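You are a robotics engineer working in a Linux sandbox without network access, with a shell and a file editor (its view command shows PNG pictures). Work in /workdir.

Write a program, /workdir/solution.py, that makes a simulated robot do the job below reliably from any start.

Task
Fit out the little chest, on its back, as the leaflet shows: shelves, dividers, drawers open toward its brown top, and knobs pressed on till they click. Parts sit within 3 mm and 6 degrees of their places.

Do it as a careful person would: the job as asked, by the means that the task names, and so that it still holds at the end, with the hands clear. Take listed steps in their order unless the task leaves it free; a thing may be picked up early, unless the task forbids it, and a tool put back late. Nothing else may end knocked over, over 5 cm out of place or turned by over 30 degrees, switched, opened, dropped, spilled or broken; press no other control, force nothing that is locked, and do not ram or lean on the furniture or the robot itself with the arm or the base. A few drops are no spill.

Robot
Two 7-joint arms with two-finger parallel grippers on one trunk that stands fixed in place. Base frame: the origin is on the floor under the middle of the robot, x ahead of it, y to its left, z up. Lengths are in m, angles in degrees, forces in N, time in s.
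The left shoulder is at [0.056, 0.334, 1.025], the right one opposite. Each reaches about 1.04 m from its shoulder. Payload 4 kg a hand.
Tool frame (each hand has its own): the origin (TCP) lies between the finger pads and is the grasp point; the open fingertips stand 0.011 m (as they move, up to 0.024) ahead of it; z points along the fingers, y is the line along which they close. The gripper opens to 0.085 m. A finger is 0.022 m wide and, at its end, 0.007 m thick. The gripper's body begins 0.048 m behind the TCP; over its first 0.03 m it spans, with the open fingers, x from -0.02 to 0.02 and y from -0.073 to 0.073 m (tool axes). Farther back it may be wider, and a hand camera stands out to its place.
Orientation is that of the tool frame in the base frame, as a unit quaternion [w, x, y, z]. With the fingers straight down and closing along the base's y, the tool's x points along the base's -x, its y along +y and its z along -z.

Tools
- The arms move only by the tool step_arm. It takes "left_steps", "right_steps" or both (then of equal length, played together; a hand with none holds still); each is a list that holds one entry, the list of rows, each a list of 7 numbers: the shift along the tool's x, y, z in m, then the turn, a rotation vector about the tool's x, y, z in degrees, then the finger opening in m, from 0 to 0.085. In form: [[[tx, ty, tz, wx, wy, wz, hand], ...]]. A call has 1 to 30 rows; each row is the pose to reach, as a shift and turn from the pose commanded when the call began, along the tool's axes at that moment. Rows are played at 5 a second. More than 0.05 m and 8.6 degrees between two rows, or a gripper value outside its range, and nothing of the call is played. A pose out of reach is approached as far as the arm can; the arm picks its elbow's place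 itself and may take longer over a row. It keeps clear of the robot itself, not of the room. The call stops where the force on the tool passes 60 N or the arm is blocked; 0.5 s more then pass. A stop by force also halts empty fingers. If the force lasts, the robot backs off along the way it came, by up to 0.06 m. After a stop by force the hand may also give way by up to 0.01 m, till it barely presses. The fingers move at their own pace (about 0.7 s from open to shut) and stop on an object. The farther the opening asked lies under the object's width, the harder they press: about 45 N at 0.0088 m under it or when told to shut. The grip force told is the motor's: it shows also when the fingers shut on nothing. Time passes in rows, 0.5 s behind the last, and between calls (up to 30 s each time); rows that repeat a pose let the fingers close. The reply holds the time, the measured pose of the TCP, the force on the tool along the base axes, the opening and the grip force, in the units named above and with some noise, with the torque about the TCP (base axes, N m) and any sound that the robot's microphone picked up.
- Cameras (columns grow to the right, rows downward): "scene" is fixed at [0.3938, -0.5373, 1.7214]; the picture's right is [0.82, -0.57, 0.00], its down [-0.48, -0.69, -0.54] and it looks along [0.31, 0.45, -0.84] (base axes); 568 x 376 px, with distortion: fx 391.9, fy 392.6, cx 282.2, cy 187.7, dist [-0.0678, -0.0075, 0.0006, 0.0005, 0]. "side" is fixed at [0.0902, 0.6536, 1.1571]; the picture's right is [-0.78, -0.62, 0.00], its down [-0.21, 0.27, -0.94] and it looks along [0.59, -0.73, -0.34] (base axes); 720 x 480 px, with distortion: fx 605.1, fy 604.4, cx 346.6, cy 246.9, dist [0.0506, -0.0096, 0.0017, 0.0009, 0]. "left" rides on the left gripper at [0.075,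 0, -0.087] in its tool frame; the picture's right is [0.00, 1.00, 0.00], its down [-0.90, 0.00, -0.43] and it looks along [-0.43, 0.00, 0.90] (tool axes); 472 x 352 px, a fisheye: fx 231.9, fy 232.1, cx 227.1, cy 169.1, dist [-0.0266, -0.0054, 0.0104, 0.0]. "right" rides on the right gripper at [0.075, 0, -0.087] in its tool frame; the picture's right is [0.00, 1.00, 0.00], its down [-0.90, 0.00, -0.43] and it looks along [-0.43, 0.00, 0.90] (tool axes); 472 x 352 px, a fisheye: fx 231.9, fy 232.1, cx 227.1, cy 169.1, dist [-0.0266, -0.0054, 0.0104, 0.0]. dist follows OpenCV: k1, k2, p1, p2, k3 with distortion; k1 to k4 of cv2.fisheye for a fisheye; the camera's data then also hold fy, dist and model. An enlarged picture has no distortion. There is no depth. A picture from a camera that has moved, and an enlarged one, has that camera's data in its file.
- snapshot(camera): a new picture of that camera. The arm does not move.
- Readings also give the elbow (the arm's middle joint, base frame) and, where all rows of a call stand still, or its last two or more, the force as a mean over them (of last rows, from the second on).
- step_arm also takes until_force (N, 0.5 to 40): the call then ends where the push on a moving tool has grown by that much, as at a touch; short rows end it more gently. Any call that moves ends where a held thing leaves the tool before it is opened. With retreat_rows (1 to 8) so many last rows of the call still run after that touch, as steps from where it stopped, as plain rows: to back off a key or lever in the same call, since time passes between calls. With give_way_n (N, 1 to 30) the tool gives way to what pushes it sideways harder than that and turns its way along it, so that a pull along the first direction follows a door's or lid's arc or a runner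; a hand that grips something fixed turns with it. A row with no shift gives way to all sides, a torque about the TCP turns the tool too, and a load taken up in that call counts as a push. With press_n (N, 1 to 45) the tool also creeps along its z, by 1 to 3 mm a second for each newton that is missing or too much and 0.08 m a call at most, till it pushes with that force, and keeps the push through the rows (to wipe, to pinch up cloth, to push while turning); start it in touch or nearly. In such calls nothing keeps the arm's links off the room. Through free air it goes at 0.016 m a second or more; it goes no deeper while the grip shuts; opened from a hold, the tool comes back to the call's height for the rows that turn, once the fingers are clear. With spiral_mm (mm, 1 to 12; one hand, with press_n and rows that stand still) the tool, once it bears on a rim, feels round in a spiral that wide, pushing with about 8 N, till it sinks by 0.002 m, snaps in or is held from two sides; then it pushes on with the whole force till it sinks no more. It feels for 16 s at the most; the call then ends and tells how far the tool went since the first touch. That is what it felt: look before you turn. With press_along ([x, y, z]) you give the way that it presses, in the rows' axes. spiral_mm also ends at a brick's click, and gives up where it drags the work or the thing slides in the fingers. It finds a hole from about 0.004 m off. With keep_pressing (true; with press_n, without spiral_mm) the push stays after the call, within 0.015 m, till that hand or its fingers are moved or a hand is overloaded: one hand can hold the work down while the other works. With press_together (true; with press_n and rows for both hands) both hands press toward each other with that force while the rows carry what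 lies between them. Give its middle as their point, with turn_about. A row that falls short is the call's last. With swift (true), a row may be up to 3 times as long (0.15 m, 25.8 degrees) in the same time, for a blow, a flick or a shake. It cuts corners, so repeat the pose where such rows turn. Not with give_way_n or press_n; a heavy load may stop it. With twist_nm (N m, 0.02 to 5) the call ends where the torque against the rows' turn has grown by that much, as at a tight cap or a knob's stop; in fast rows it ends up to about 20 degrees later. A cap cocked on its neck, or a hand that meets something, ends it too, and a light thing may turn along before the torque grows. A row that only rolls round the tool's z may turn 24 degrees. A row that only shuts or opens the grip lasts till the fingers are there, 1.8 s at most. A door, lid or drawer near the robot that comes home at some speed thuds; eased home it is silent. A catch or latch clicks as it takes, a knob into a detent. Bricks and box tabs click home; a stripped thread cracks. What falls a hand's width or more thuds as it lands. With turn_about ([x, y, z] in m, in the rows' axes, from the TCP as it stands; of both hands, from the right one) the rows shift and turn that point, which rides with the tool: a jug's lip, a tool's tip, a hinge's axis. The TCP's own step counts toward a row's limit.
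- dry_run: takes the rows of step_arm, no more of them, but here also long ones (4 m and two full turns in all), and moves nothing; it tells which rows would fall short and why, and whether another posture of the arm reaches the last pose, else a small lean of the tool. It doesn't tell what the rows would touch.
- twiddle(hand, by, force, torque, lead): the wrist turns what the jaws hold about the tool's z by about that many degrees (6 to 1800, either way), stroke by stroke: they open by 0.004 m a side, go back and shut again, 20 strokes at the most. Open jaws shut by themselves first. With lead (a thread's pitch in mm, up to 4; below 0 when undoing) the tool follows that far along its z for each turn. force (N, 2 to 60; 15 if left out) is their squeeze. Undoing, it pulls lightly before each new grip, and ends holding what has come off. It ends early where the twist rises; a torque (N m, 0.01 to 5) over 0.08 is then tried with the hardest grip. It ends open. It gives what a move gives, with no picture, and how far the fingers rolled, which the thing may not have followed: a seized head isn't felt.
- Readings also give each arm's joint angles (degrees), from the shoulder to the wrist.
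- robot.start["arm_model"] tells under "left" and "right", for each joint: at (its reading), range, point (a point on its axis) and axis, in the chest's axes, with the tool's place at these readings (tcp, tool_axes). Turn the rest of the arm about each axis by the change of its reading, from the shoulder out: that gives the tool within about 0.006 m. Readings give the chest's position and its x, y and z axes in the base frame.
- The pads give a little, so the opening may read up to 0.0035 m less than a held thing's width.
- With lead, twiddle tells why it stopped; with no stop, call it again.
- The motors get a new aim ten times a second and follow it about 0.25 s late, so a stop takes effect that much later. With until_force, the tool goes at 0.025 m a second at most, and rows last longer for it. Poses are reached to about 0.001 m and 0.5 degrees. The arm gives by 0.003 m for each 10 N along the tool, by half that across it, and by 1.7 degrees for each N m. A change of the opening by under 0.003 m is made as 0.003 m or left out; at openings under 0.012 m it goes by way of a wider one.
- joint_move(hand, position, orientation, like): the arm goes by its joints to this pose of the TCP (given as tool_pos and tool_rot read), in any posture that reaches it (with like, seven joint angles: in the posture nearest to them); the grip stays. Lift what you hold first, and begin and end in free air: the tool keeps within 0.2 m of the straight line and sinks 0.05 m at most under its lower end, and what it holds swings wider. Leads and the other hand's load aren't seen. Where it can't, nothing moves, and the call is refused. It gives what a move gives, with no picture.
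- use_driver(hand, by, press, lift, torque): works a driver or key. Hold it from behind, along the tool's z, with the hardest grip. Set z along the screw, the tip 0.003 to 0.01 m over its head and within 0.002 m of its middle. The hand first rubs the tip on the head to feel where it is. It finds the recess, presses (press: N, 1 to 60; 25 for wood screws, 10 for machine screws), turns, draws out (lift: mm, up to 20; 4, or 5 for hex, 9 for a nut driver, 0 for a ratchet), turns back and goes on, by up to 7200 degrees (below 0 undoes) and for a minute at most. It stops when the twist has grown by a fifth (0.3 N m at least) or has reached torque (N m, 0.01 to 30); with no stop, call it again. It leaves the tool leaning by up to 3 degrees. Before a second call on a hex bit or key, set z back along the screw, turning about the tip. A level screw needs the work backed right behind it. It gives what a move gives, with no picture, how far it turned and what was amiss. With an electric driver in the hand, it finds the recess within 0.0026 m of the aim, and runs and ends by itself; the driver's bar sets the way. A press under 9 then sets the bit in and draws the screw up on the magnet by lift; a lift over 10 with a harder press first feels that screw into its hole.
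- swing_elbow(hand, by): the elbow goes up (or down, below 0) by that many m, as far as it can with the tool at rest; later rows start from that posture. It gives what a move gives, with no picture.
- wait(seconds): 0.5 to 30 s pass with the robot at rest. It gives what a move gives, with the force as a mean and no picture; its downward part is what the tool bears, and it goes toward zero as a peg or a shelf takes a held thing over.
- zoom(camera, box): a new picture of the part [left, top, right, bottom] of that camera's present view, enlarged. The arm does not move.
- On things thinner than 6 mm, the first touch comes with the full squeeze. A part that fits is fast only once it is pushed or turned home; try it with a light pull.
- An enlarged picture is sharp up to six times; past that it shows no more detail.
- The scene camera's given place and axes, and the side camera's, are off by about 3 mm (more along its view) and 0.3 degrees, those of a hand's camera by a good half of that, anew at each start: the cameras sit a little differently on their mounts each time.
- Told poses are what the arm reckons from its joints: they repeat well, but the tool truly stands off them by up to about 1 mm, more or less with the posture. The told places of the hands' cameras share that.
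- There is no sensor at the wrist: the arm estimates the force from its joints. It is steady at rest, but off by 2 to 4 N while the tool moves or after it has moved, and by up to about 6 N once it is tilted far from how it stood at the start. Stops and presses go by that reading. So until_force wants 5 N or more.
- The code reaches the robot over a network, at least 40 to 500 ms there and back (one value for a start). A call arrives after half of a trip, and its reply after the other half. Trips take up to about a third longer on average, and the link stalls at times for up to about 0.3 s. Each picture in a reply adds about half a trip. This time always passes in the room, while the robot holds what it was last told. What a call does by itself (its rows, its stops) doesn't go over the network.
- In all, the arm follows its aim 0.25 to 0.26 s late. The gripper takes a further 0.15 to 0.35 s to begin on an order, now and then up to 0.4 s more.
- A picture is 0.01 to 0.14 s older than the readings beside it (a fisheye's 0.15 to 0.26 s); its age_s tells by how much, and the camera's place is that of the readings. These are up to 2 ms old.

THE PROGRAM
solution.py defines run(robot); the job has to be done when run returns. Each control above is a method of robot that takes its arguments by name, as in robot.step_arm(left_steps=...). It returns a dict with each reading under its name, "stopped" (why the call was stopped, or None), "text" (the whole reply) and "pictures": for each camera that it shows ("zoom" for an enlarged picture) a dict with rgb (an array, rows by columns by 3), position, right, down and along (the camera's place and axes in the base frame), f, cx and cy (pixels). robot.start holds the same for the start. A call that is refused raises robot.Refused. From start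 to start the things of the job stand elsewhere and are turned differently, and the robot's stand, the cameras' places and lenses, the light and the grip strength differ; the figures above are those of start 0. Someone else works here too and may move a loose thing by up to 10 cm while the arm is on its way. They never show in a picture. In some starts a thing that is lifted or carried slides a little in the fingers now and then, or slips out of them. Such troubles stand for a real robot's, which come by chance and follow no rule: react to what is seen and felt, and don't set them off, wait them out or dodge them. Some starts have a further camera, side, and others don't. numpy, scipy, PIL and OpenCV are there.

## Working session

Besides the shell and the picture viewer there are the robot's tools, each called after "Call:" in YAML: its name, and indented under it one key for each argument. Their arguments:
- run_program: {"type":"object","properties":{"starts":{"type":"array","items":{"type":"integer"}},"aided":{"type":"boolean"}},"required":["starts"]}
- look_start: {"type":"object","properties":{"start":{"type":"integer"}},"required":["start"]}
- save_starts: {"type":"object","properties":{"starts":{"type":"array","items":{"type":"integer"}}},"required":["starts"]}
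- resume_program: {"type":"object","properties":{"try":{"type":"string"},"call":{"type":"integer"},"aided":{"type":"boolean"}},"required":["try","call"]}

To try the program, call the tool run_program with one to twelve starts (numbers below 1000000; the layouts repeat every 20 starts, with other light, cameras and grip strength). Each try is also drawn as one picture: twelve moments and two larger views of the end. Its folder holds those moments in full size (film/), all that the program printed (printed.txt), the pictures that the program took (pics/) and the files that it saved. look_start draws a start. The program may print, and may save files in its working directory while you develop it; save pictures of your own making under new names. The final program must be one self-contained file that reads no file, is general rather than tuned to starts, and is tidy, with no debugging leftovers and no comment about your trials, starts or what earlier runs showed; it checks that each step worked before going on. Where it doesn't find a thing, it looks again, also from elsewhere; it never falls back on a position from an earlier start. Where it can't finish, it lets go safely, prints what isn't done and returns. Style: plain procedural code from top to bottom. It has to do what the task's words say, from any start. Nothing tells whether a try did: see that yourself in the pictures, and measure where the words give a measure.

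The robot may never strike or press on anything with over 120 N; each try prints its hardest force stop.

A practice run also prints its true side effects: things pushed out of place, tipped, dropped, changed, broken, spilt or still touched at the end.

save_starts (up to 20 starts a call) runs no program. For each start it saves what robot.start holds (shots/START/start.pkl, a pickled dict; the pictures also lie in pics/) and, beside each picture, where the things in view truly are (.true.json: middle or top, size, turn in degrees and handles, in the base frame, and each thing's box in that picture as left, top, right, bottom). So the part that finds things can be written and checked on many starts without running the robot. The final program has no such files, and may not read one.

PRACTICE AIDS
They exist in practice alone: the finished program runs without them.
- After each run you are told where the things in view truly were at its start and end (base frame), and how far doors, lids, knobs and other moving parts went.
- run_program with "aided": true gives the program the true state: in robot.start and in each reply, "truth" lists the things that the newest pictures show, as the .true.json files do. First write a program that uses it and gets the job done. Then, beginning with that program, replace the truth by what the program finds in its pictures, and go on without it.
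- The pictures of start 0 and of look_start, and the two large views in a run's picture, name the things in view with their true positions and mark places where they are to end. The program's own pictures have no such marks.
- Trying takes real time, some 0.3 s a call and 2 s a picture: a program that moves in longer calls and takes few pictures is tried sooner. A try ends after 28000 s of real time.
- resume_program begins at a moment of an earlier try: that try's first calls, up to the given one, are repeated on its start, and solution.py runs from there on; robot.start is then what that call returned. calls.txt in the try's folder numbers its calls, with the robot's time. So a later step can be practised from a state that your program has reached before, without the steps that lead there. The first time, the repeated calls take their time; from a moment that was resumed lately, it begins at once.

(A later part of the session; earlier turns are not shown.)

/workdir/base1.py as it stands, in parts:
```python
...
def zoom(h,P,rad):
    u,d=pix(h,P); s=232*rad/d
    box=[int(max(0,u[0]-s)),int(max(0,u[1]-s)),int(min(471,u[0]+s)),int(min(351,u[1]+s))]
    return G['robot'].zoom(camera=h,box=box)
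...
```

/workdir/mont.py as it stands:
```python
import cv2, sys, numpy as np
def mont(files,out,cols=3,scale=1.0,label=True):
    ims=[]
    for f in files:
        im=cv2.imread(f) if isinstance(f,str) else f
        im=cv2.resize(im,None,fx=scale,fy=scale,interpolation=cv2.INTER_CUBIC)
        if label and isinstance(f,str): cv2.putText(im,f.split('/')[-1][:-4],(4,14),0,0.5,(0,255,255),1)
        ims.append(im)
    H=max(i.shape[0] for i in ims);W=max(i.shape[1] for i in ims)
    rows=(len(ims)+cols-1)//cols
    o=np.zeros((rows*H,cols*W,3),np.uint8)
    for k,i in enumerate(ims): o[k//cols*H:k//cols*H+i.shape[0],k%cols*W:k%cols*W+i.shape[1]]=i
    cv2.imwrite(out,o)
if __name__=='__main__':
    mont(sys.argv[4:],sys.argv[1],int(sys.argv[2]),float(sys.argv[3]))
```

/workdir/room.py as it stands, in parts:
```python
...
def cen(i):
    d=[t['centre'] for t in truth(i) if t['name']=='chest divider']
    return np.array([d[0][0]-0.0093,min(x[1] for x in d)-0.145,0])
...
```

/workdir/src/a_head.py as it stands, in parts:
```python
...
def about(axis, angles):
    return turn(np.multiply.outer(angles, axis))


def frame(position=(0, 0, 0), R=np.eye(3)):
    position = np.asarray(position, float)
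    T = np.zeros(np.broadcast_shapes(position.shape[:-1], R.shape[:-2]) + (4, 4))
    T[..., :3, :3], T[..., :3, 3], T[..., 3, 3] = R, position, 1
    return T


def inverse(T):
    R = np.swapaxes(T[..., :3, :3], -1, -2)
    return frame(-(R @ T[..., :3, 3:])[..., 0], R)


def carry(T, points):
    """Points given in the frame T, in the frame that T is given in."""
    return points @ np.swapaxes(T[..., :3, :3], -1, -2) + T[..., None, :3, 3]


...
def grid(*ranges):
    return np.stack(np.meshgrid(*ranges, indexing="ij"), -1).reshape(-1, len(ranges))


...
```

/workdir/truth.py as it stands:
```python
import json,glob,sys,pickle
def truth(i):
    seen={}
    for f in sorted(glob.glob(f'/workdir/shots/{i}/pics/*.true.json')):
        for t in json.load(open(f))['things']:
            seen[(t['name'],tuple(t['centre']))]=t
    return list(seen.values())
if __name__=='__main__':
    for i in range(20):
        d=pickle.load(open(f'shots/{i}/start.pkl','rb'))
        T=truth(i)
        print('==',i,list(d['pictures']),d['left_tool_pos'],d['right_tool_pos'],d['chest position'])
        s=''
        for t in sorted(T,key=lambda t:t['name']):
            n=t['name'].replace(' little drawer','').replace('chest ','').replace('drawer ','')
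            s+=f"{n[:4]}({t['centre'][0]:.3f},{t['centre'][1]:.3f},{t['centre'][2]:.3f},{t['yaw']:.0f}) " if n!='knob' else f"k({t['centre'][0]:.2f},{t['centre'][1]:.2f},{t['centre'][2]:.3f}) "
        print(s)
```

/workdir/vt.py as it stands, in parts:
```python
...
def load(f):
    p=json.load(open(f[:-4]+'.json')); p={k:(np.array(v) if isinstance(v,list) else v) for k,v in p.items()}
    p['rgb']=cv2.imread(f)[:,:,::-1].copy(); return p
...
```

View /workdir/v/a.png

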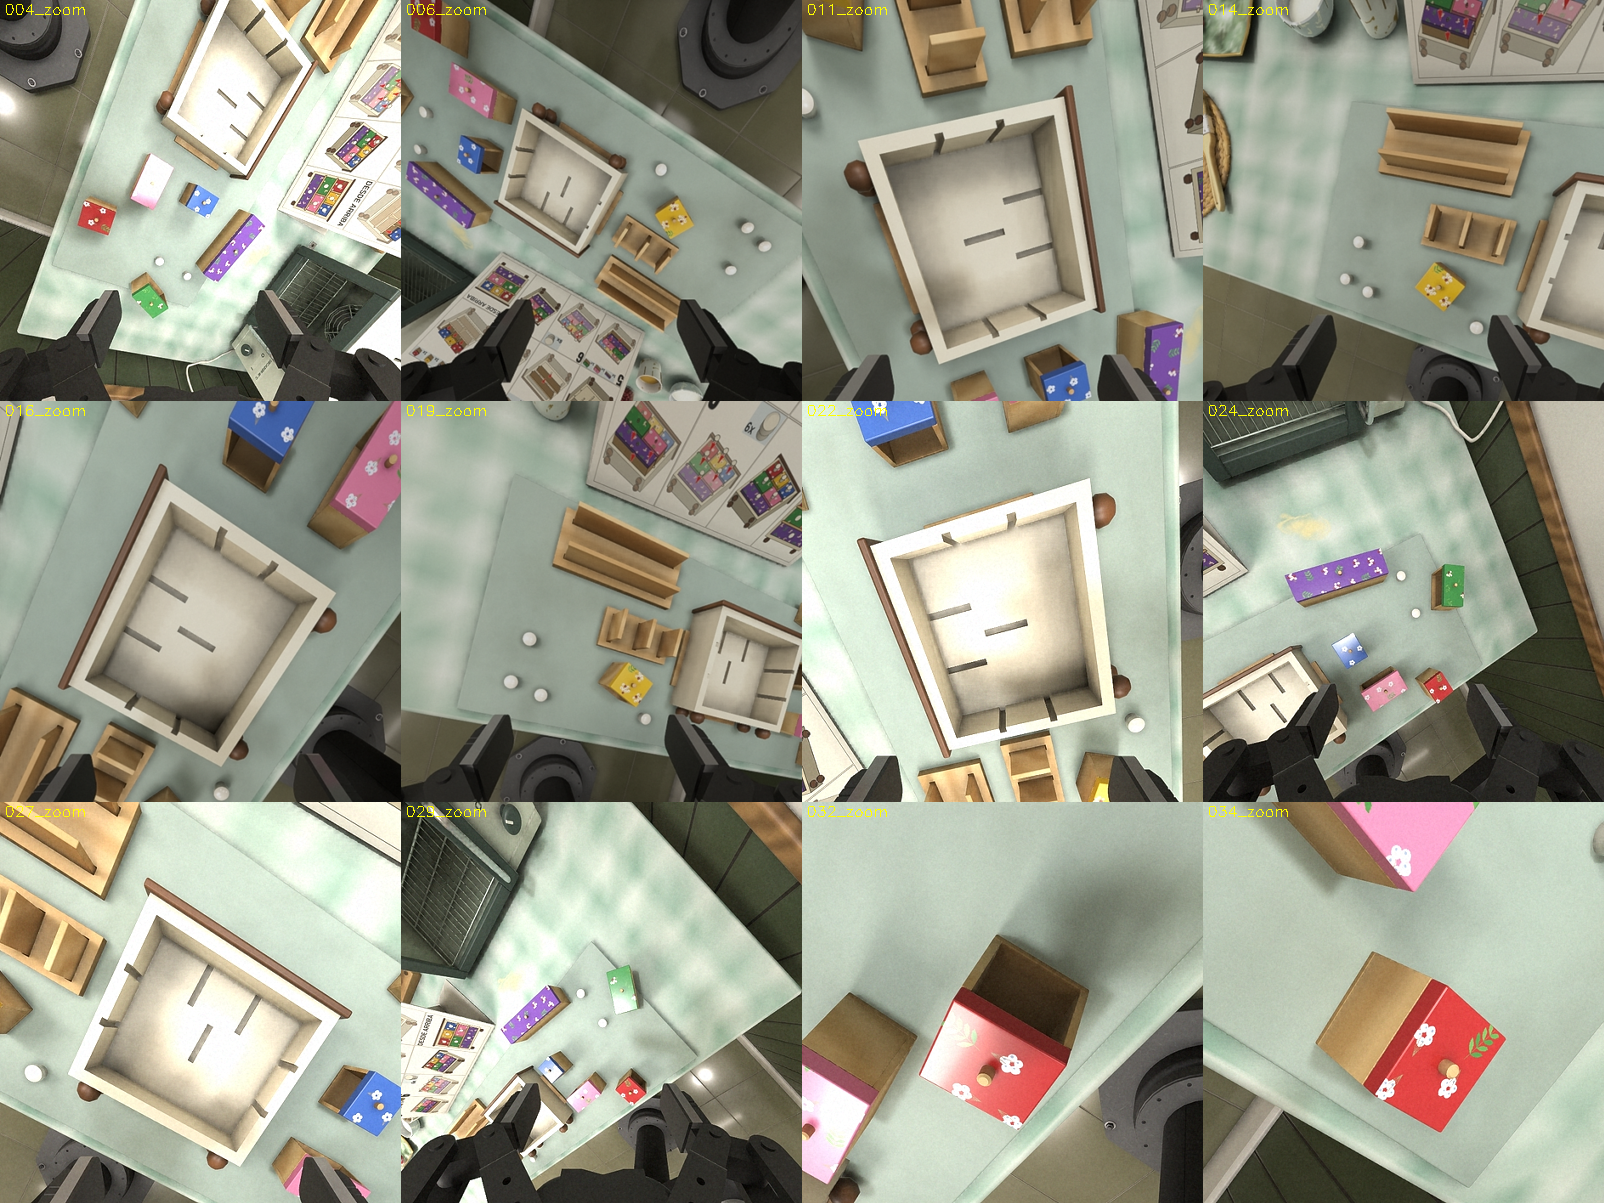

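View /workdir/v/b.png

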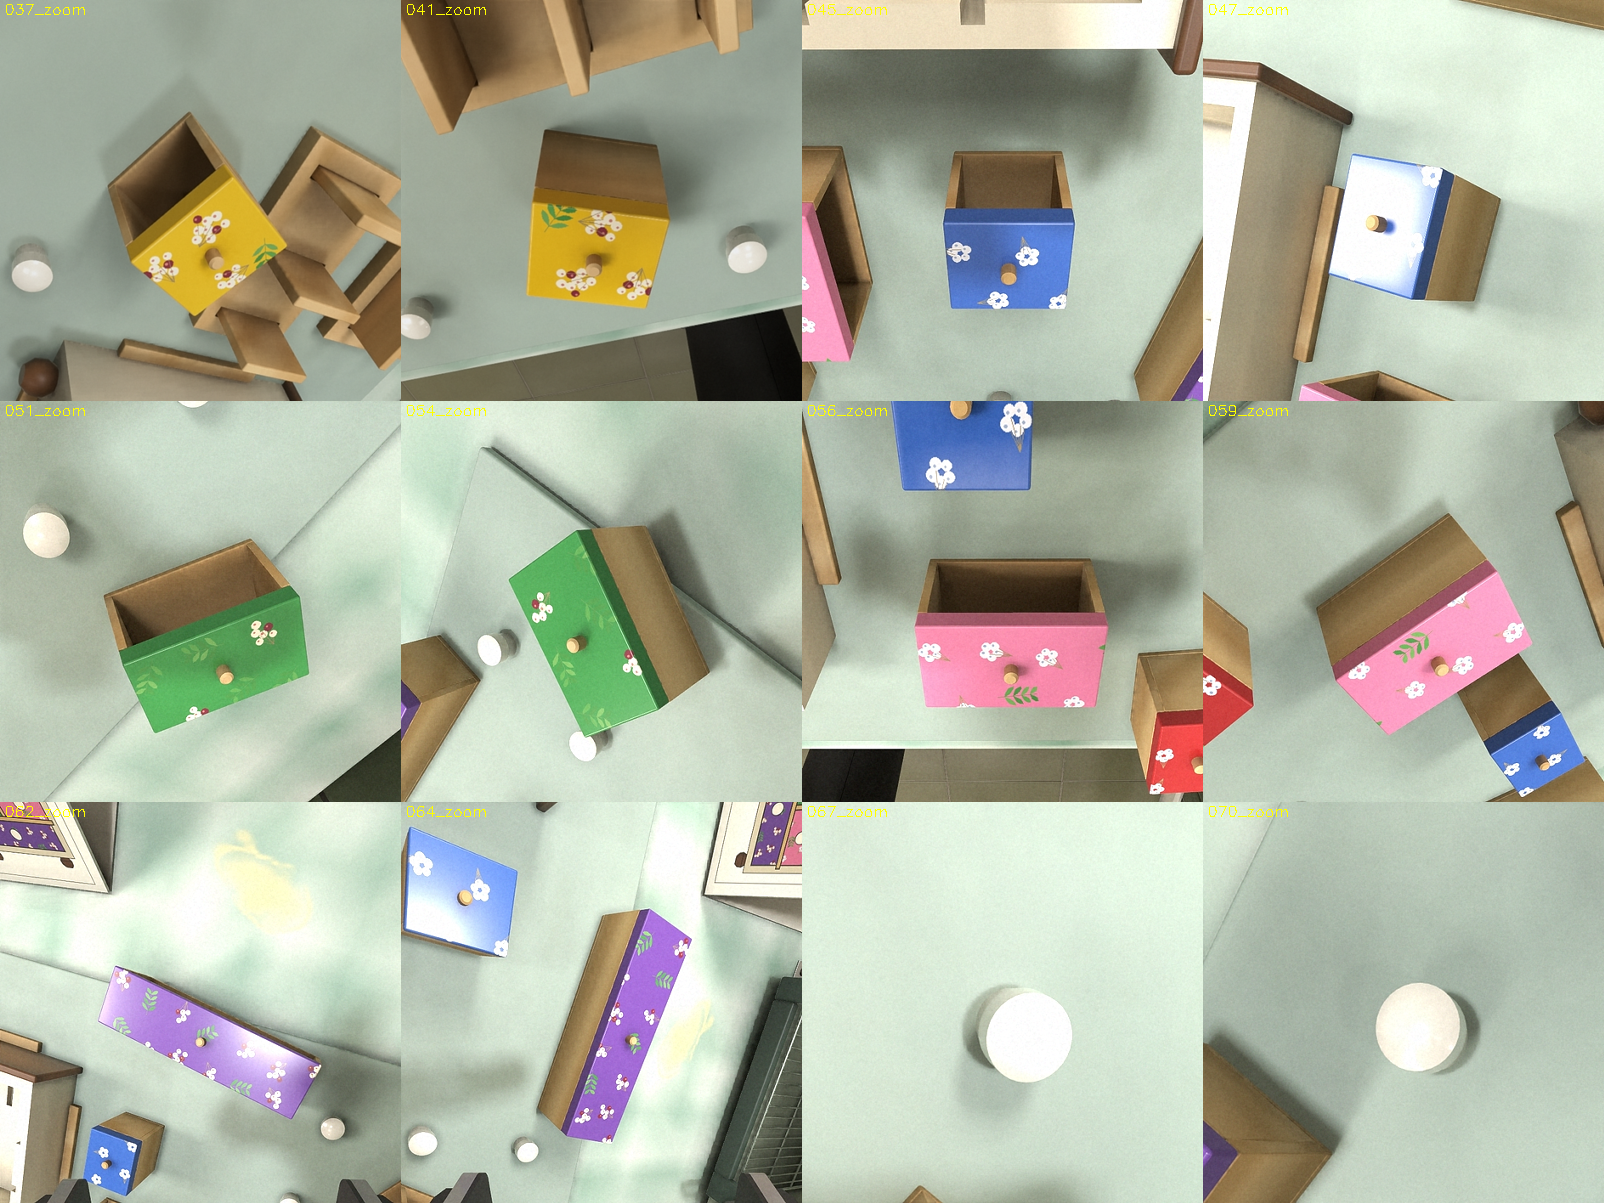

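```bash
cd /workdir && python3 mont.py v/a.png 6 0.6 $(ls runs/006_start16/pics/*zoom.png) && python3 mont.py v/b.png 6 0.6 $(ls runs/006_start11/pics/*zoom.png) && python3 mont.py v/c.png 6 0.6 $(ls runs/006_start12/pics/*zoom.png)
```

```text
(no output)
```

View /workdir/v/a.png

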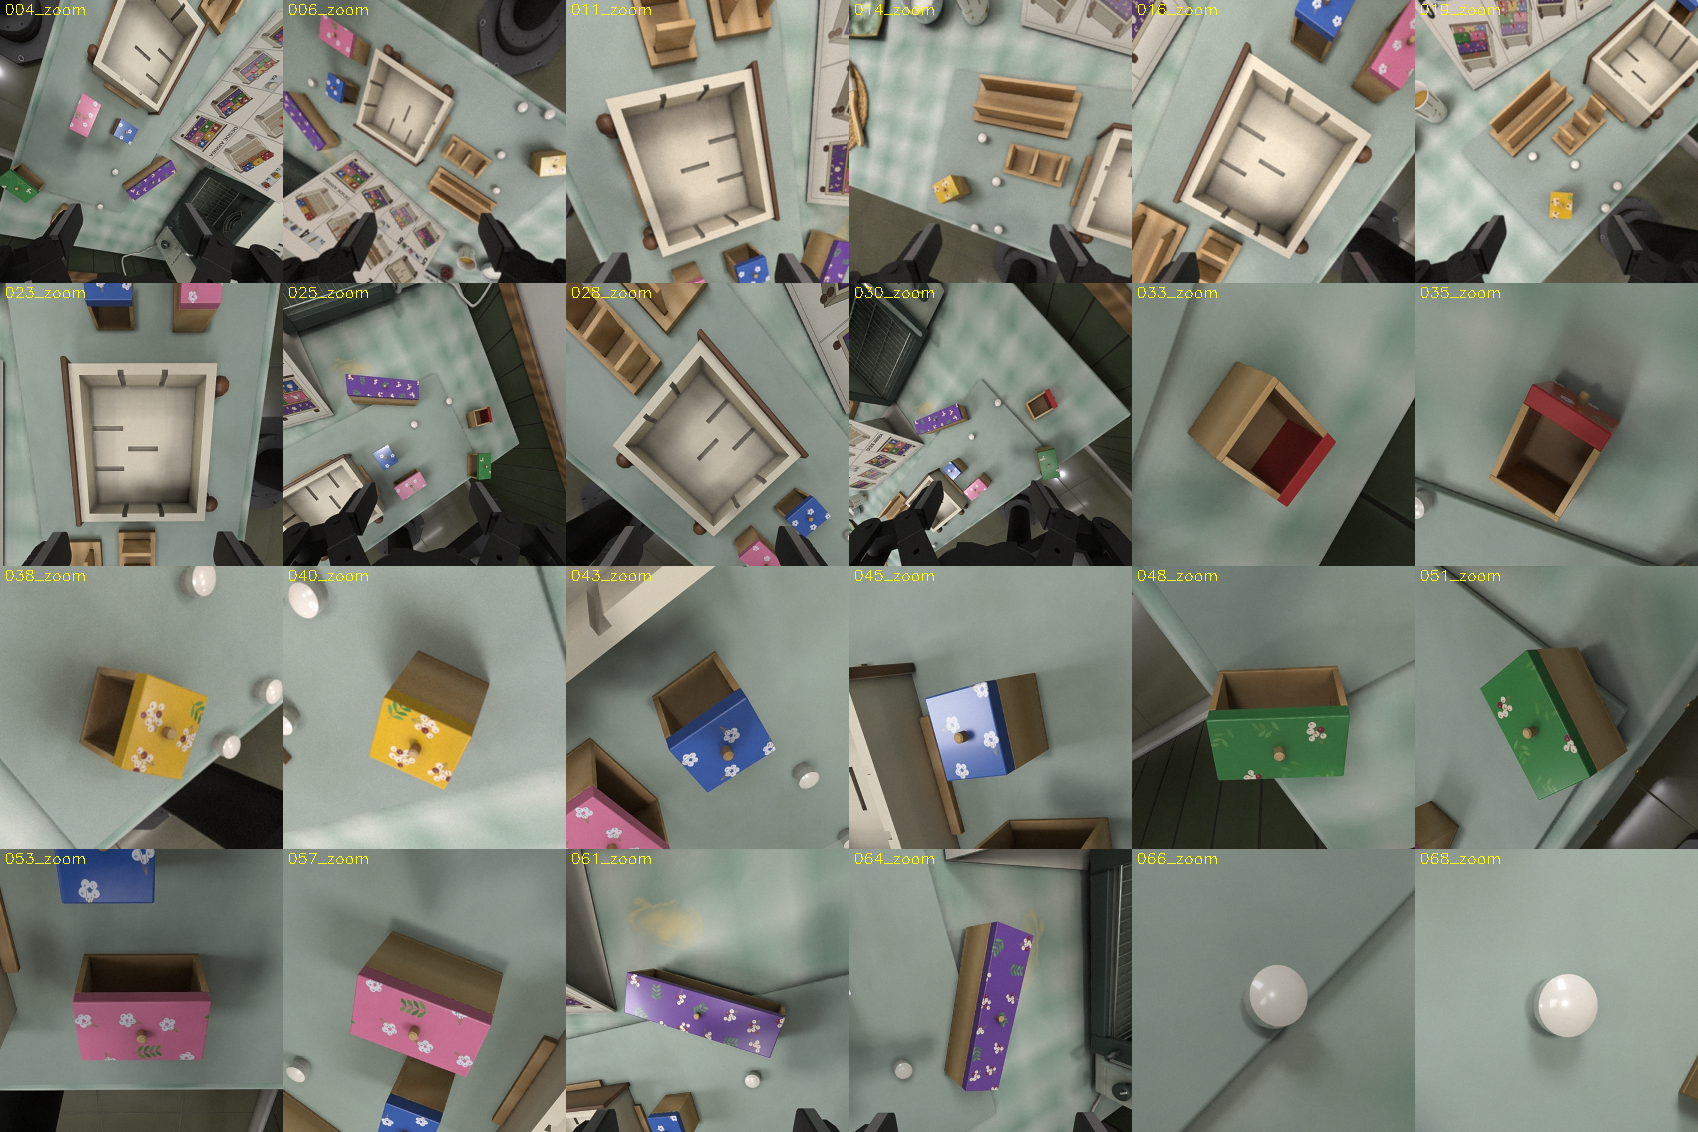

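View /workdir/v/b.png

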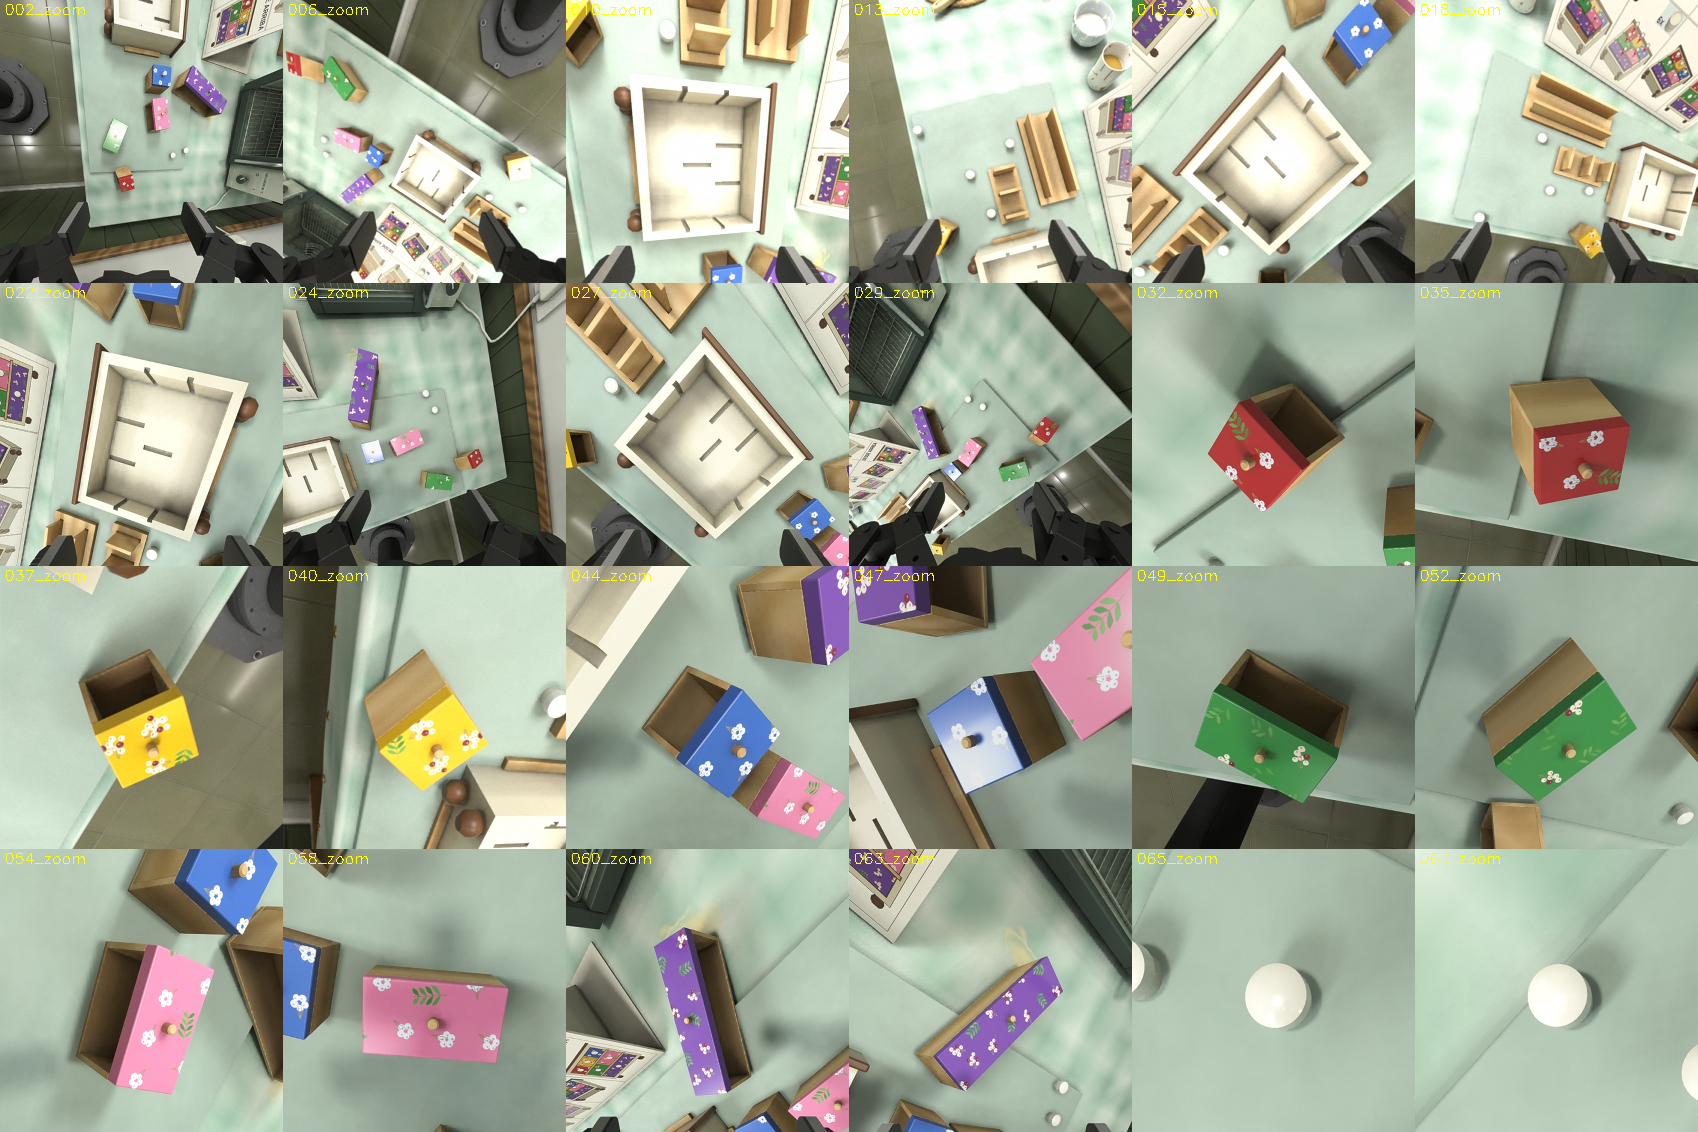

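View /workdir/v/c.png

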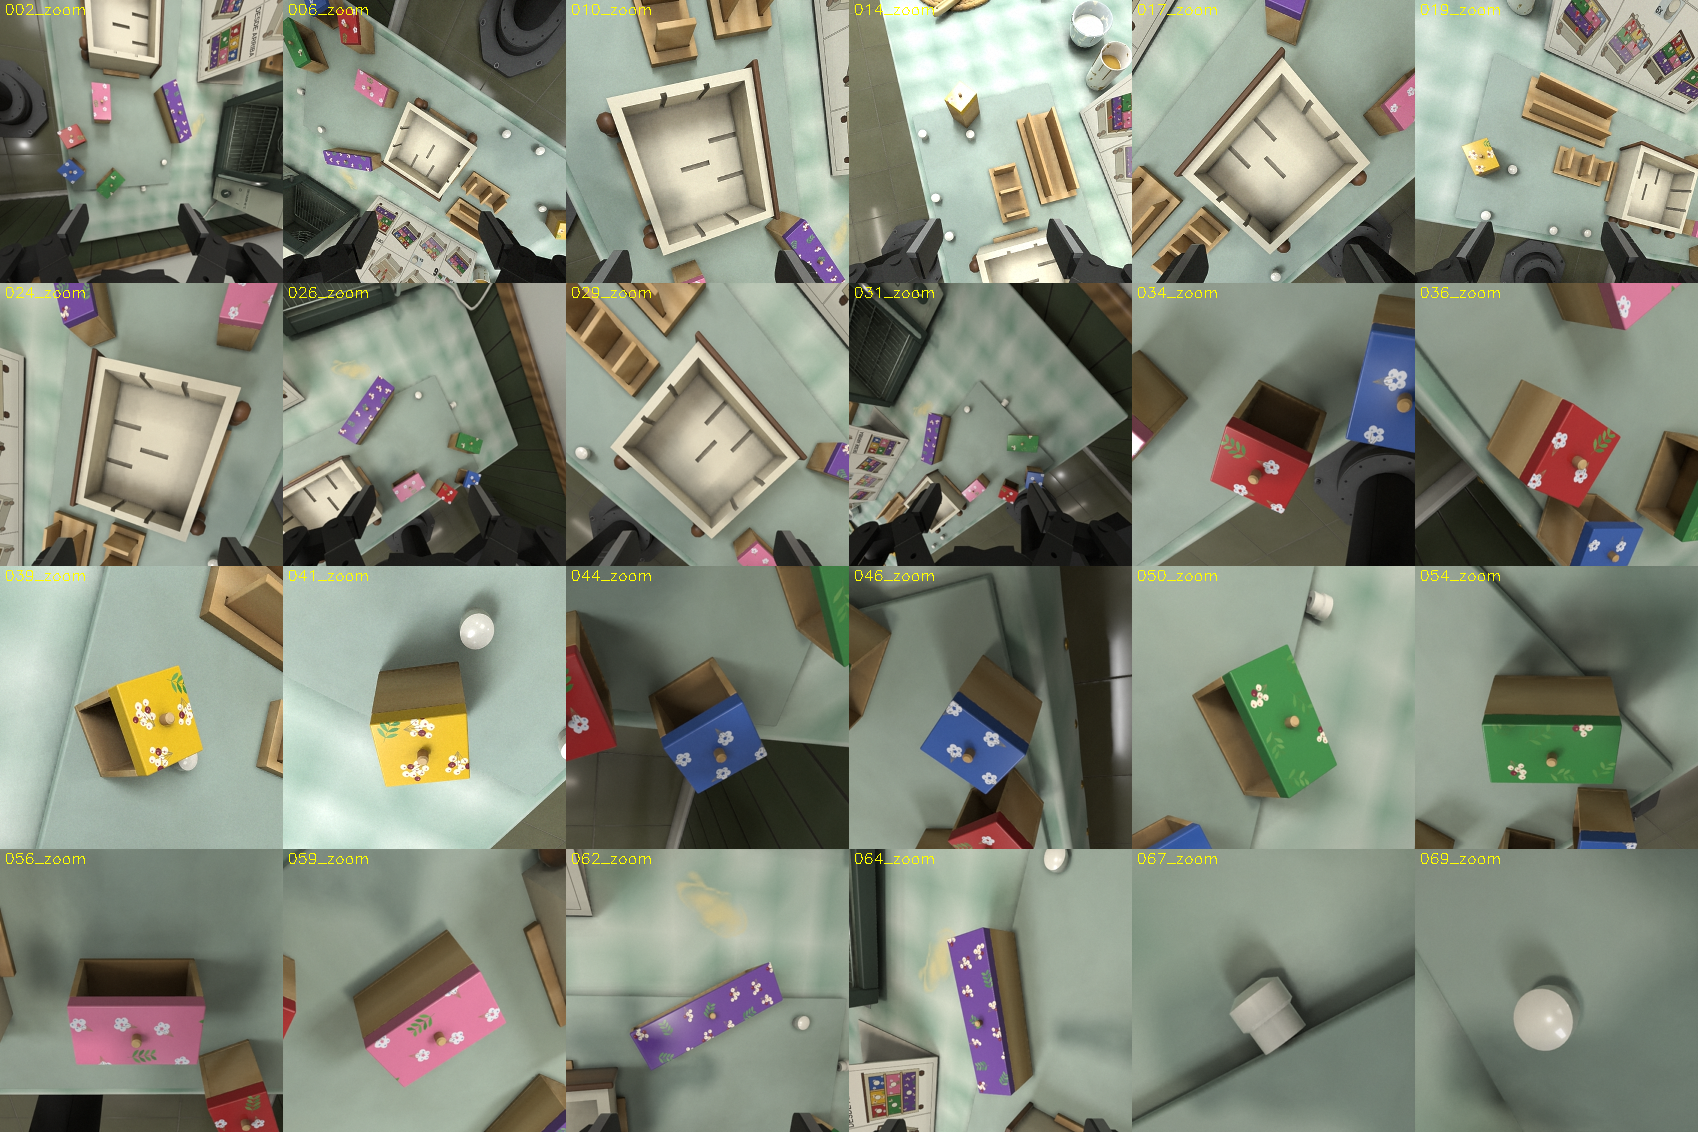

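```bash
cd /workdir && python3 -c "
from truth import truth
for t in truth(16):
    if 'red' in t['name'] or 'purple' in t['name']: print(t)
print([t for t in truth(16) if 'knob' in t['name']][0]); print([t for t in truth(16) if 'shelf' in t['name']][0])
print([t for t in truth(12) if 'knob' in t['name'] and t['tilt']])
"; cat fitchest.py | head -70; ls runs/005_start6/pics | grep png | tr '\n' ' '; ls runs/005_start6; ls runs/003_start6/pics | grep png | tr '\n' ' '
```

```text
{'name': 'red little drawer', 'centre': [0.57, -0.585, 0.781], 'size': [0.049, 0.042, 0.068], 'yaw': -14.0, 'tilt': 90, 'foot_top_z': [0.76, 0.802], 'box': [365, 220, 393, 245]}
{'name': 'purple little drawer', 'centre': [0.752, -0.353, 0.803], 'size': [0.159, 0.042, 0.068], 'yaw': -118.0, 'tilt': 0, 'foot_top_z': [0.769, 0.837], 'box': [243, 226, 314, 280]}
{'name': 'drawer knob', 'centre': [0.661, -0.51, 0.778], 'size': [0.018, 0.018, 0.018], 'yaw': 67.0, 'tilt': 0, 'foot_top_z': [0.769, 0.787], 'box': [332, 236, 340, 246]}
{'name': 'chest shelf', 'centre': [0.665, 0.145, 0.794], 'size': [0.169, 0.006, 0.05], 'yaw': -90.0, 'tilt': 0, 'foot_top_z': [0.769, 0.819], 'box': [246, 332, 286, 440]}
[{'name': 'drawer knob', 'centre': [0.699, -0.43, 0.769], 'size': [0.018, 0.018, 0.018], 'yaw': 8.0, 'tilt': 90, 'foot_top_z': [0.759, 0.779], 'box': [405, 203, 415, 209]}]
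from vt import *
import sys
P='runs/003_start6/pics/'
pics=[load(P+n+'_zoom.png') for n in ('005','008','012','015','019','022','026','029','033')]
names='cx cy yaw ztop ix iy oxn oy g1a g1b g2a g2b gy zf s1x0 s1x1 s1w s2x0 s2y s2w oxf'.split()
g0=dict(cx=.5815,cy=0,yaw=0,ztop=.829,ix=.071,iy=.0805,oxn=.081,oy=.092,g1a=-.028,g1b=-.021,g2a=.021,g2b=.028,gy=.0855,zf=.779,s1x0=-.022,s1x1=.021,s1w=.0035,s2x0=.027,s2y=.0278,s2w=.0035,oxf=.081)
def segs(g):
    S=[];z=g['ztop'];f=g['zf']
    def add(a,b,n,tag): S.append((a,b,n,tag))
    ix,iy=g['ix'],g['iy']
    add((-ix,-iy,z),(-ix,iy,z),(1,0,0),'in');add((ix,-iy,z),(ix,iy,z),(-1,0,0),'in')
    add((-g['oxn'],-g['oy'],z),(-g['oxn'],g['oy'],z),(-1,0,0),'out')
    for s in(-1,1):
        for a,b in((-ix,g['g1a']),(g['g1b'],g['g2a']),(g['g2b'],ix)): add((a,s*iy,z),(b,s*iy,z),(0,-s,0),'in')
        add((-g['oxn'],s*g['oy'],z),(g['oxf'],s*g['oy'],z),(0,s,0),'out')
        for a,b in((g['g1a'],g['g1b']),(g['g2a'],g['g2b'])):
            add((a,s*iy,z),(a,s*g['gy'],z),(1,0,0),'g');add((b,s*iy,z),(b,s*g['gy'],z),(-1,0,0),'g');add((a,s*g['gy'],z),(b,s*g['gy'],z),(0,-s,0),'g')
    for x0,x1,y,w in((g['s1x0'],g['s1x1'],0,g['s1w']),(g['s2x0'],ix-.006,g['s2y'],g['s2w']),(g['s2x0'],ix-.006,-g['s2y'],g['s2w'])):
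        for s in(-1,1): add((x0,y+s*w,f),(x1,y+s*w,f),(0,-s,0),'s')
        add((x0,y-w,f),(x0,y+w,f),(1,0,0),'s')
        if y==0: add((x1,y-w,f),(x1,y+w,f),(-1,0,0),'s')
    return S
NS=[int(np.linalg.norm(np.subtract(a,b))/0.003)+3 for a,b,n,t in segs(g0)]
def pts(g):
    A=[];T=[];N=[]
    for (a,b,n,t),m in zip(segs(g),NS):
        a=np.array(a);b=np.array(b);L=np.linalg.norm(b-a)
        for s in np.linspace(.0012/L,1-.0012/L,m): A.append(a+(b-a)*s);T.append((b-a)/L);N.append(n)
    R=Rot.from_euler('z',g['yaw']).as_matrix()
    return np.array(A)@R.T+[g['cx'],g['cy'],0],np.array(T)@R.T,np.array(N)@R.T
x=np.r_[[g0[n] for n in names],np.zeros(6),np.zeros(6*len(pics))]
nG=len(names)
def unp(x): return dict(zip(names,x)),x[nG:nG+6],x[nG+6:].reshape(-1,6)
for it,rng in enumerate([8,6,4,3,2,2,2]):
    g,c,dv=unp(x);A,T,N=pts(g);obs=[]
    for p,d in zip(pics,dv):
        im=gaussian_filter(p['rgb'].astype(float).mean(2),0.6)
        u=proj(p,A,c+d);t=proj(p,A+T*1e-4,c+d)-u;t/=np.linalg.norm(t,axis=1)[:,None];n=t[:,::-1]*[1,-1]
        n*=np.sign(((proj(p,A+N*1e-4,c+d)-u)*n).sum(1))[:,None]
        s=np.arange(-rng-.5,rng+.6,.25)
        q=u[:,None]+n[:,None]*s[None,:,None]
        pr=map_coordinates(im,[q[...,1],q[...,0]],order=3)
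        gr=-(pr[:,4:]-pr[:,:-4]);k=gr.argmax(1);ok=(k>0)&(k<gr.shape[1]-1)&(gr.max(1)>6)
        k=np.clip(k,1,gr.shape[1]-2);i=np.arange(len(k));l,m,r=gr[i,k-1],gr[i,k],gr[i,k+1]
        off=s[2:-2][k]+.25*.5*(l-r)/np.minimum(l-2*m+r,-1e-9)
        obs.append((ok,u+n*off[:,None],n))
    def res(x):
        g,c,dv=unp(x);A,T,N=pts(g)
        r=[((proj(p,A[ok],c+d)-e[ok])*n[ok]).sum(1) for p,d,(ok,e,n) in zip(pics,dv,obs)]
        return np.concatenate(r+[(dv/([.0004]*3+[.001]*3)).ravel()*.5,c/([.002]*3+[.003]*3)*.5,[(g['oxf']-g['oxn'])*1000]])
    s=least_squares(res,x,loss='soft_l1',f_scale=.3,x_scale=.001,max_nfev=8);x=s.x
    print(it,np.median(abs(s.fun)))
g,c,dv=unp(x);print({k:round(v*1000,2) for k,v in g.items()});print(np.round(c*1000,2));print(np.round(dv*1000,2))
000_left.png 000_right.png 000_scene.png 000_side.png 010_left.png 024_zoom.png 037_left.png 047_zoom.png 061_left.png 065_zoom.png 079_left.png 093_zoom.png 105_left.png 118_zoom.png 124_zoom.png 131_left.png 145_zoom.png 150_zoom.png 159_right.png 172_zoom.png 179_zoom.png 185_zoom.png 198_zoom.png 211_zoom.png calls.txt
film
film.png
pics
printed.txt
solution.py
000_left.png 000_right.png 000_scene.png 000_side.png 005_zoom.png 008_zoom.png 012_zoom.png 015_zoom.png 019_zoom.png 022_zoom.png 026_zoom.png 029_zoom.png 033_zoom.png 038_zoom.png 041_zoom.png 045_zoom.png 050_zoom.png 053_zoom.png 058_right.png 060_zoom.png 062_zoom.png 066_zoom.png 069_zoom.png 070_left.png 
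```

```bash
cd /workdir && python3 mont.py v/a.png 6 0.6 $(ls runs/005_start6/pics/*zoom.png | head -24)
```

```text
(no output)
```

View /workdir/v/a.png

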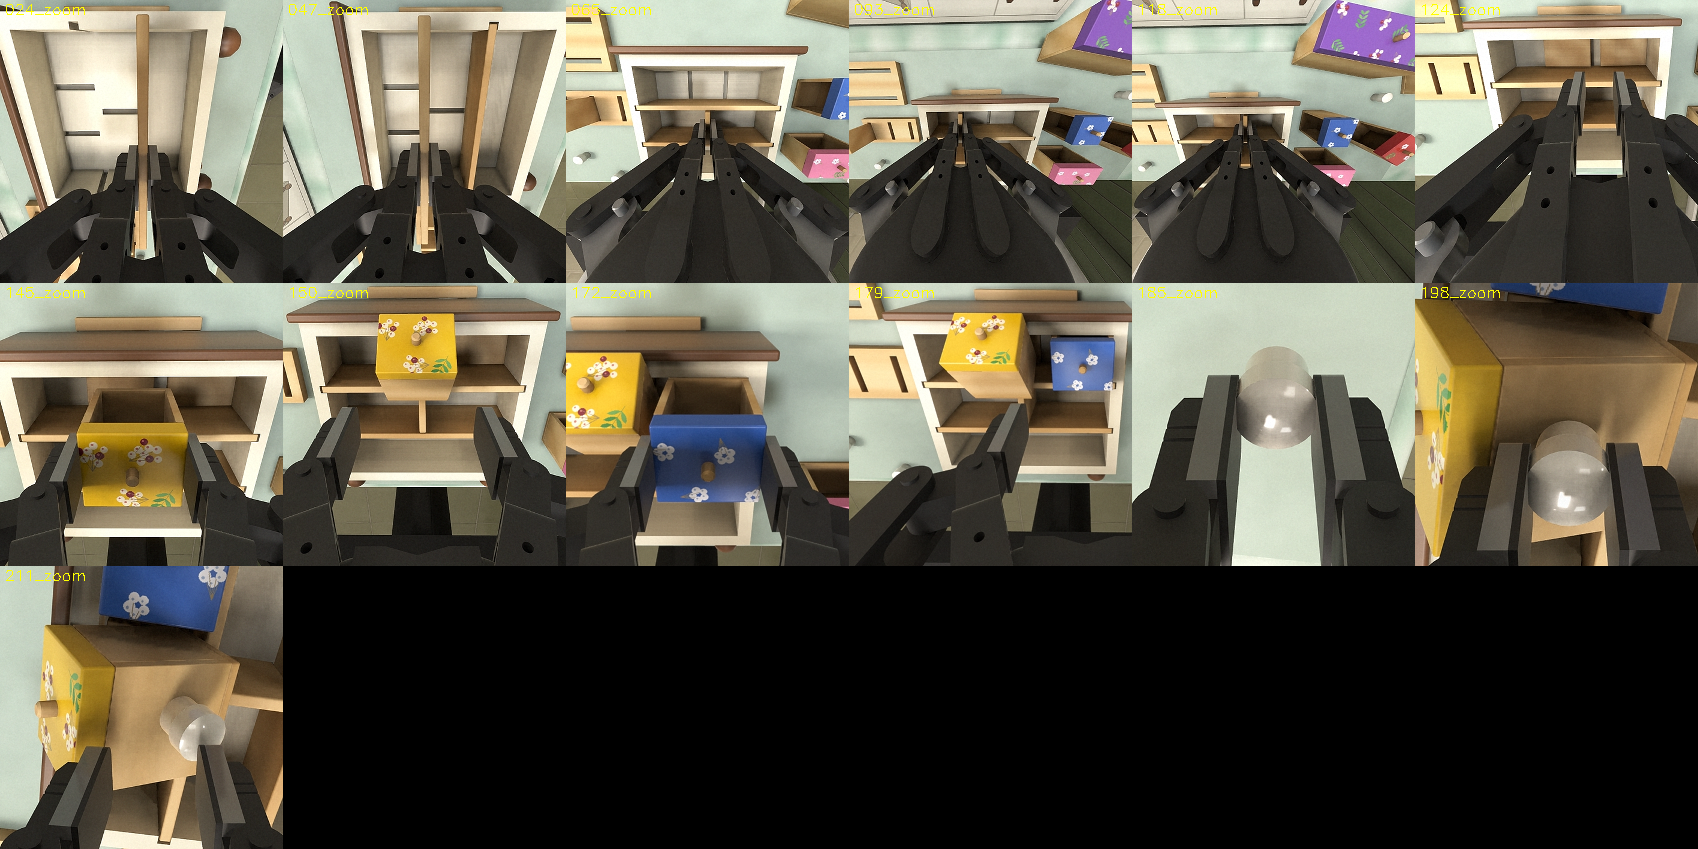

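```bash
cd /workdir && cat > dev.py <<'EOF'
import sys, glob, pickle, json, time
import numpy as np, cv2
from types import SimpleNamespace
from truth import truth
from room import cen
from mont import mont
def lib(files=None):
    files=files or sorted(f for f in glob.glob('/workdir/src/[a-y]_*.py'))
    g={}
    import types
    m=types.ModuleType('sol')
    for f in files: exec(compile(open(f).read(),f,'exec'),m.__dict__)
    exec(compile(open('/workdir/src/z_debug.py').read(),'z_debug','exec'),m.__dict__)
    return m
def load_run(m,run):
    d=pickle.load(open(f'/workdir/runs/{run}/views.pkl','rb'))
    files=sorted(glob.glob(f'/workdir/runs/{run}/pics/*zoom.png'),key=lambda f:int(f.split('/')[-1].split('_')[0]))
    V=[]
    for v,f in zip(d['views'],files):
        v=SimpleNamespace(**v); v.rgb=cv2.imread(f)[:,:,::-1].copy(); v.maps={}; v.file=f; V.append(v)
    S=m.S; S.mount=d['mount']; S.shoulder=d['shoulder']
    S.mount_error={h:np.eye(4) for h in m.HANDS}; S.balance={h:np.ones(3) for h in m.HANDS}
    S.load={h:None for h in m.HANDS}; S.parts=[]; S.racks=[]; S.chest=S.bench=None
    return V,d
EOF
cat > /tmp/t.py <<'EOF'
import sys; sys.path.insert(0,'/workdir')
from dev import *
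m=lib()
for s in (17,16,11,12):
    V,d=load_run(m,f'006_start{s}')
    T=truth(s); C=cen(s)
    def samp(v,P):
        L=m.carry(m.inverse(v.told),P); u=(L[:,:2]/L[:,2:]*v.f+v.centre).round().astype(int)
        ok=(u>=0).all(1)&(u<472).all(1)&(u[:,1]<330)
        return cv2.GaussianBlur(v.rgb,(0,0),1)[u[ok,1],u[ok,0]]
    def st(px):
        if len(px)<10: return None
        med=np.median(px,0); h=cv2.cvtColor(np.float32(med[None,None]/255),cv2.COLOR_RGB2HSV)[0,0]
        return '%d/%.2f/%.2f'%tuple(h)
    print('start',s)
    for i in (2,4,6,8):
        v=V[i]; P=np.array([[x,y,0.769] for x in np.arange(-.15,.15,.01) for y in (-.125,-.12,-.115)])+C
        px=samp(v,P); P2=np.array([[-.076,y,0.8305] for y in np.arange(-.08,.08,.004)])+C
        P3=np.array([[.0845,y,0.832] for y in np.arange(-.08,.08,.004)])+C
        print('  ',v.hand,'mat',st(px),np.median(px,0) if len(px) else '','rim',st(samp(v,P2)),'brown',st(samp(v,P3)))
    for t in T:
        if 'little' in t['name'] and t['tilt']<12:
            A=m.frame(t['centre'],m.about(m.Z,t['yaw'])); w=t['size'][0]/2-.004
            P=m.carry(A,m.grid(np.linspace(-w,w,8),np.linspace(-.017,.017,6),[.026]))
            print('  ',t['name'][:6],[x for x in [st(samp(v,P)) for v in V] if x][:9])
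    t=[t for t in T if 'shelf' in t['name']][0]
    P=np.array(t['centre'])+m.grid([0],np.linspace(-.08,.08,30),[.025])
    print('   shelf',[x for x in [st(samp(v,P)) for v in V] if x])
EOF
python3 /tmp/t.py
```

```text
start 17
   left mat None  rim 43/0.12/0.84 brown 23/0.39/0.44
   left mat 132/0.08/0.55 [129.5 141.5 132. ] rim 44/0.11/0.82 brown 22/0.36/0.46
   right mat 122/0.07/0.81 [191.5 206.5 192. ] rim 56/0.12/1.00 brown 35/0.25/0.62
   right mat 105/0.06/0.84 [204. 213. 201.] rim None brown 25/0.37/0.57
   red li ['4/0.62/0.75', '6/0.66/0.47', '6/0.60/0.73', '3/0.28/0.97', '0/0.69/0.88']
   yellow ['44/0.68/0.77', '46/0.72/0.76', '46/0.66/0.80', '46/0.81/0.86', '45/0.85/0.82']
   blue l ['219/0.49/0.96', '221/0.58/0.64', '220/0.61/0.65', '221/0.54/0.90', '220/0.21/0.87', '216/0.10/0.98', '218/0.54/0.71', '0/0.00/1.00', '220/0.60/0.73']
   green  ['121/0.46/0.61', '120/0.23/0.87', '120/0.46/0.61', '121/0.46/0.71']
   pink l ['0/0.00/1.00', '339/0.39/0.73', '338/0.41/0.73', '341/0.43/0.97', '335/0.36/0.99']
   purple ['272/0.44/0.88', '268/0.41/0.57', '271/0.40/0.74', '271/0.43/0.88', '270/0.33/0.91', '273/0.48/0.85']
   shelf ['34/0.45/0.70', '34/0.45/0.70']
start 16
   left mat None  rim 35/0.15/0.89 brown 22/0.41/0.44
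   left mat 95/0.08/0.59 [143. 150. 138.] rim 36/0.15/0.94 brown 21/0.37/0.49
   right mat 114/0.08/0.50 [119. 128. 118.] rim 38/0.13/0.80 brown 23/0.37/0.40
   right mat 113/0.07/0.51 [122. 130. 121.] rim 41/0.12/0.69 brown 22/0.36/0.39
   yellow ['41/0.23/0.94', '39/0.56/0.86', '43/0.73/0.85', '41/0.69/0.77', '44/0.76/0.89']
   blue l ['221/0.35/0.70', '223/0.56/0.61', '222/0.60/0.71', '221/0.61/0.59', '222/0.32/0.70', '231/0.20/0.80', '221/0.61/0.59', '226/0.19/0.86', '225/0.57/0.48']
   green  ['124/0.49/0.42', '125/0.50/0.46', '121/0.24/0.51', '125/0.48/0.42', '123/0.48/0.44']
   pink l ['339/0.33/0.82', '339/0.43/0.73', '338/0.45/0.79', '337/0.43/0.74', '335/0.43/0.59', '336/0.44/0.77']
   purple ['269/0.47/0.54', '272/0.45/0.55', '267/0.48/0.58', '267/0.46/0.58', '271/0.37/0.64', '269/0.53/0.54']
   shelf ['31/0.44/0.69', '32/0.45/0.73', '32/0.46/0.77']
start 11
   left mat None  rim 120/0.00/1.00 brown 25/0.41/0.68
   left mat 90/0.11/0.75 [179.5 190.  169.5] rim 59/0.02/1.00 brown 25/0.37/0.64
   right mat 106/0.10/0.67 [158. 172. 154.] rim 52/0.09/1.00 brown 26/0.39/0.52
   right mat 88/0.10/0.72 [175.  183.5 165.5] rim 53/0.11/0.94 brown 27/0.43/0.45
   yellow ['39/0.01/1.00', '48/0.81/1.00', '54/0.73/1.00']
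   blue l ['218/0.60/0.83', '219/0.55/0.95', '219/0.59/0.92', '218/0.62/0.86', '218/0.07/0.97', '219/0.18/0.94', '218/0.60/0.79', '217/0.19/0.87', '218/0.60/0.88']
   green  ['99/0.12/0.94', '123/0.48/0.73', '123/0.47/0.61', '120/0.36/0.67', '126/0.52/0.53', '125/0.52/0.57']
   pink l ['336/0.33/0.96', '326/0.24/0.99', '339/0.33/0.94', '338/0.31/0.97', '340/0.34/0.87', '334/0.34/1.00', '337/0.42/0.79']
   purple ['270/0.42/0.71', '271/0.40/0.87', '271/0.47/0.69', '271/0.43/0.71', '268/0.49/0.60', '268/0.47/0.73', '269/0.48/0.72']
   shelf ['37/0.42/0.99', '37/0.43/0.99']
start 12
   left mat None  rim 47/0.13/0.93 brown 25/0.41/0.46
   left mat 97/0.11/0.58 [137. 147. 131.] rim 47/0.14/0.90 brown 26/0.37/0.48
   right mat 88/0.13/0.53 [127. 135. 118.] rim 43/0.15/0.86 brown 25/0.45/0.30
   right mat 80/0.10/0.56 [139. 144. 129.] rim 44/0.14/0.80 brown 31/0.31/0.42
   red li ['3/0.41/0.77', '1/0.67/0.63', '359/0.60/0.64', '0/0.70/0.65', '0/0.72/0.51']
   yellow ['59/0.02/1.00', '44/0.51/0.95', '47/0.82/0.93', '45/0.68/0.96']
   blue l ['223/0.54/0.56', '220/0.57/0.54', '221/0.57/0.62', '222/0.36/0.56', '222/0.53/0.57', '222/0.58/0.50', '221/0.59/0.59']
   green  ['121/0.44/0.47', '122/0.44/0.45', '120/0.46/0.49', '118/0.39/0.46', '124/0.51/0.57', '124/0.50/0.50']
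   pink l ['341/0.37/0.92', '341/0.40/0.82', '339/0.43/0.79', '340/0.42/0.78', '337/0.41/0.70', '339/0.40/0.85']
   purple ['270/0.46/0.66', '268/0.46/0.66', '270/0.51/0.62', '272/0.35/0.64', '269/0.42/0.56', '269/0.44/0.59', '270/0.48/0.64']
   shelf ['36/0.42/0.93', '36/0.43/0.77']
```

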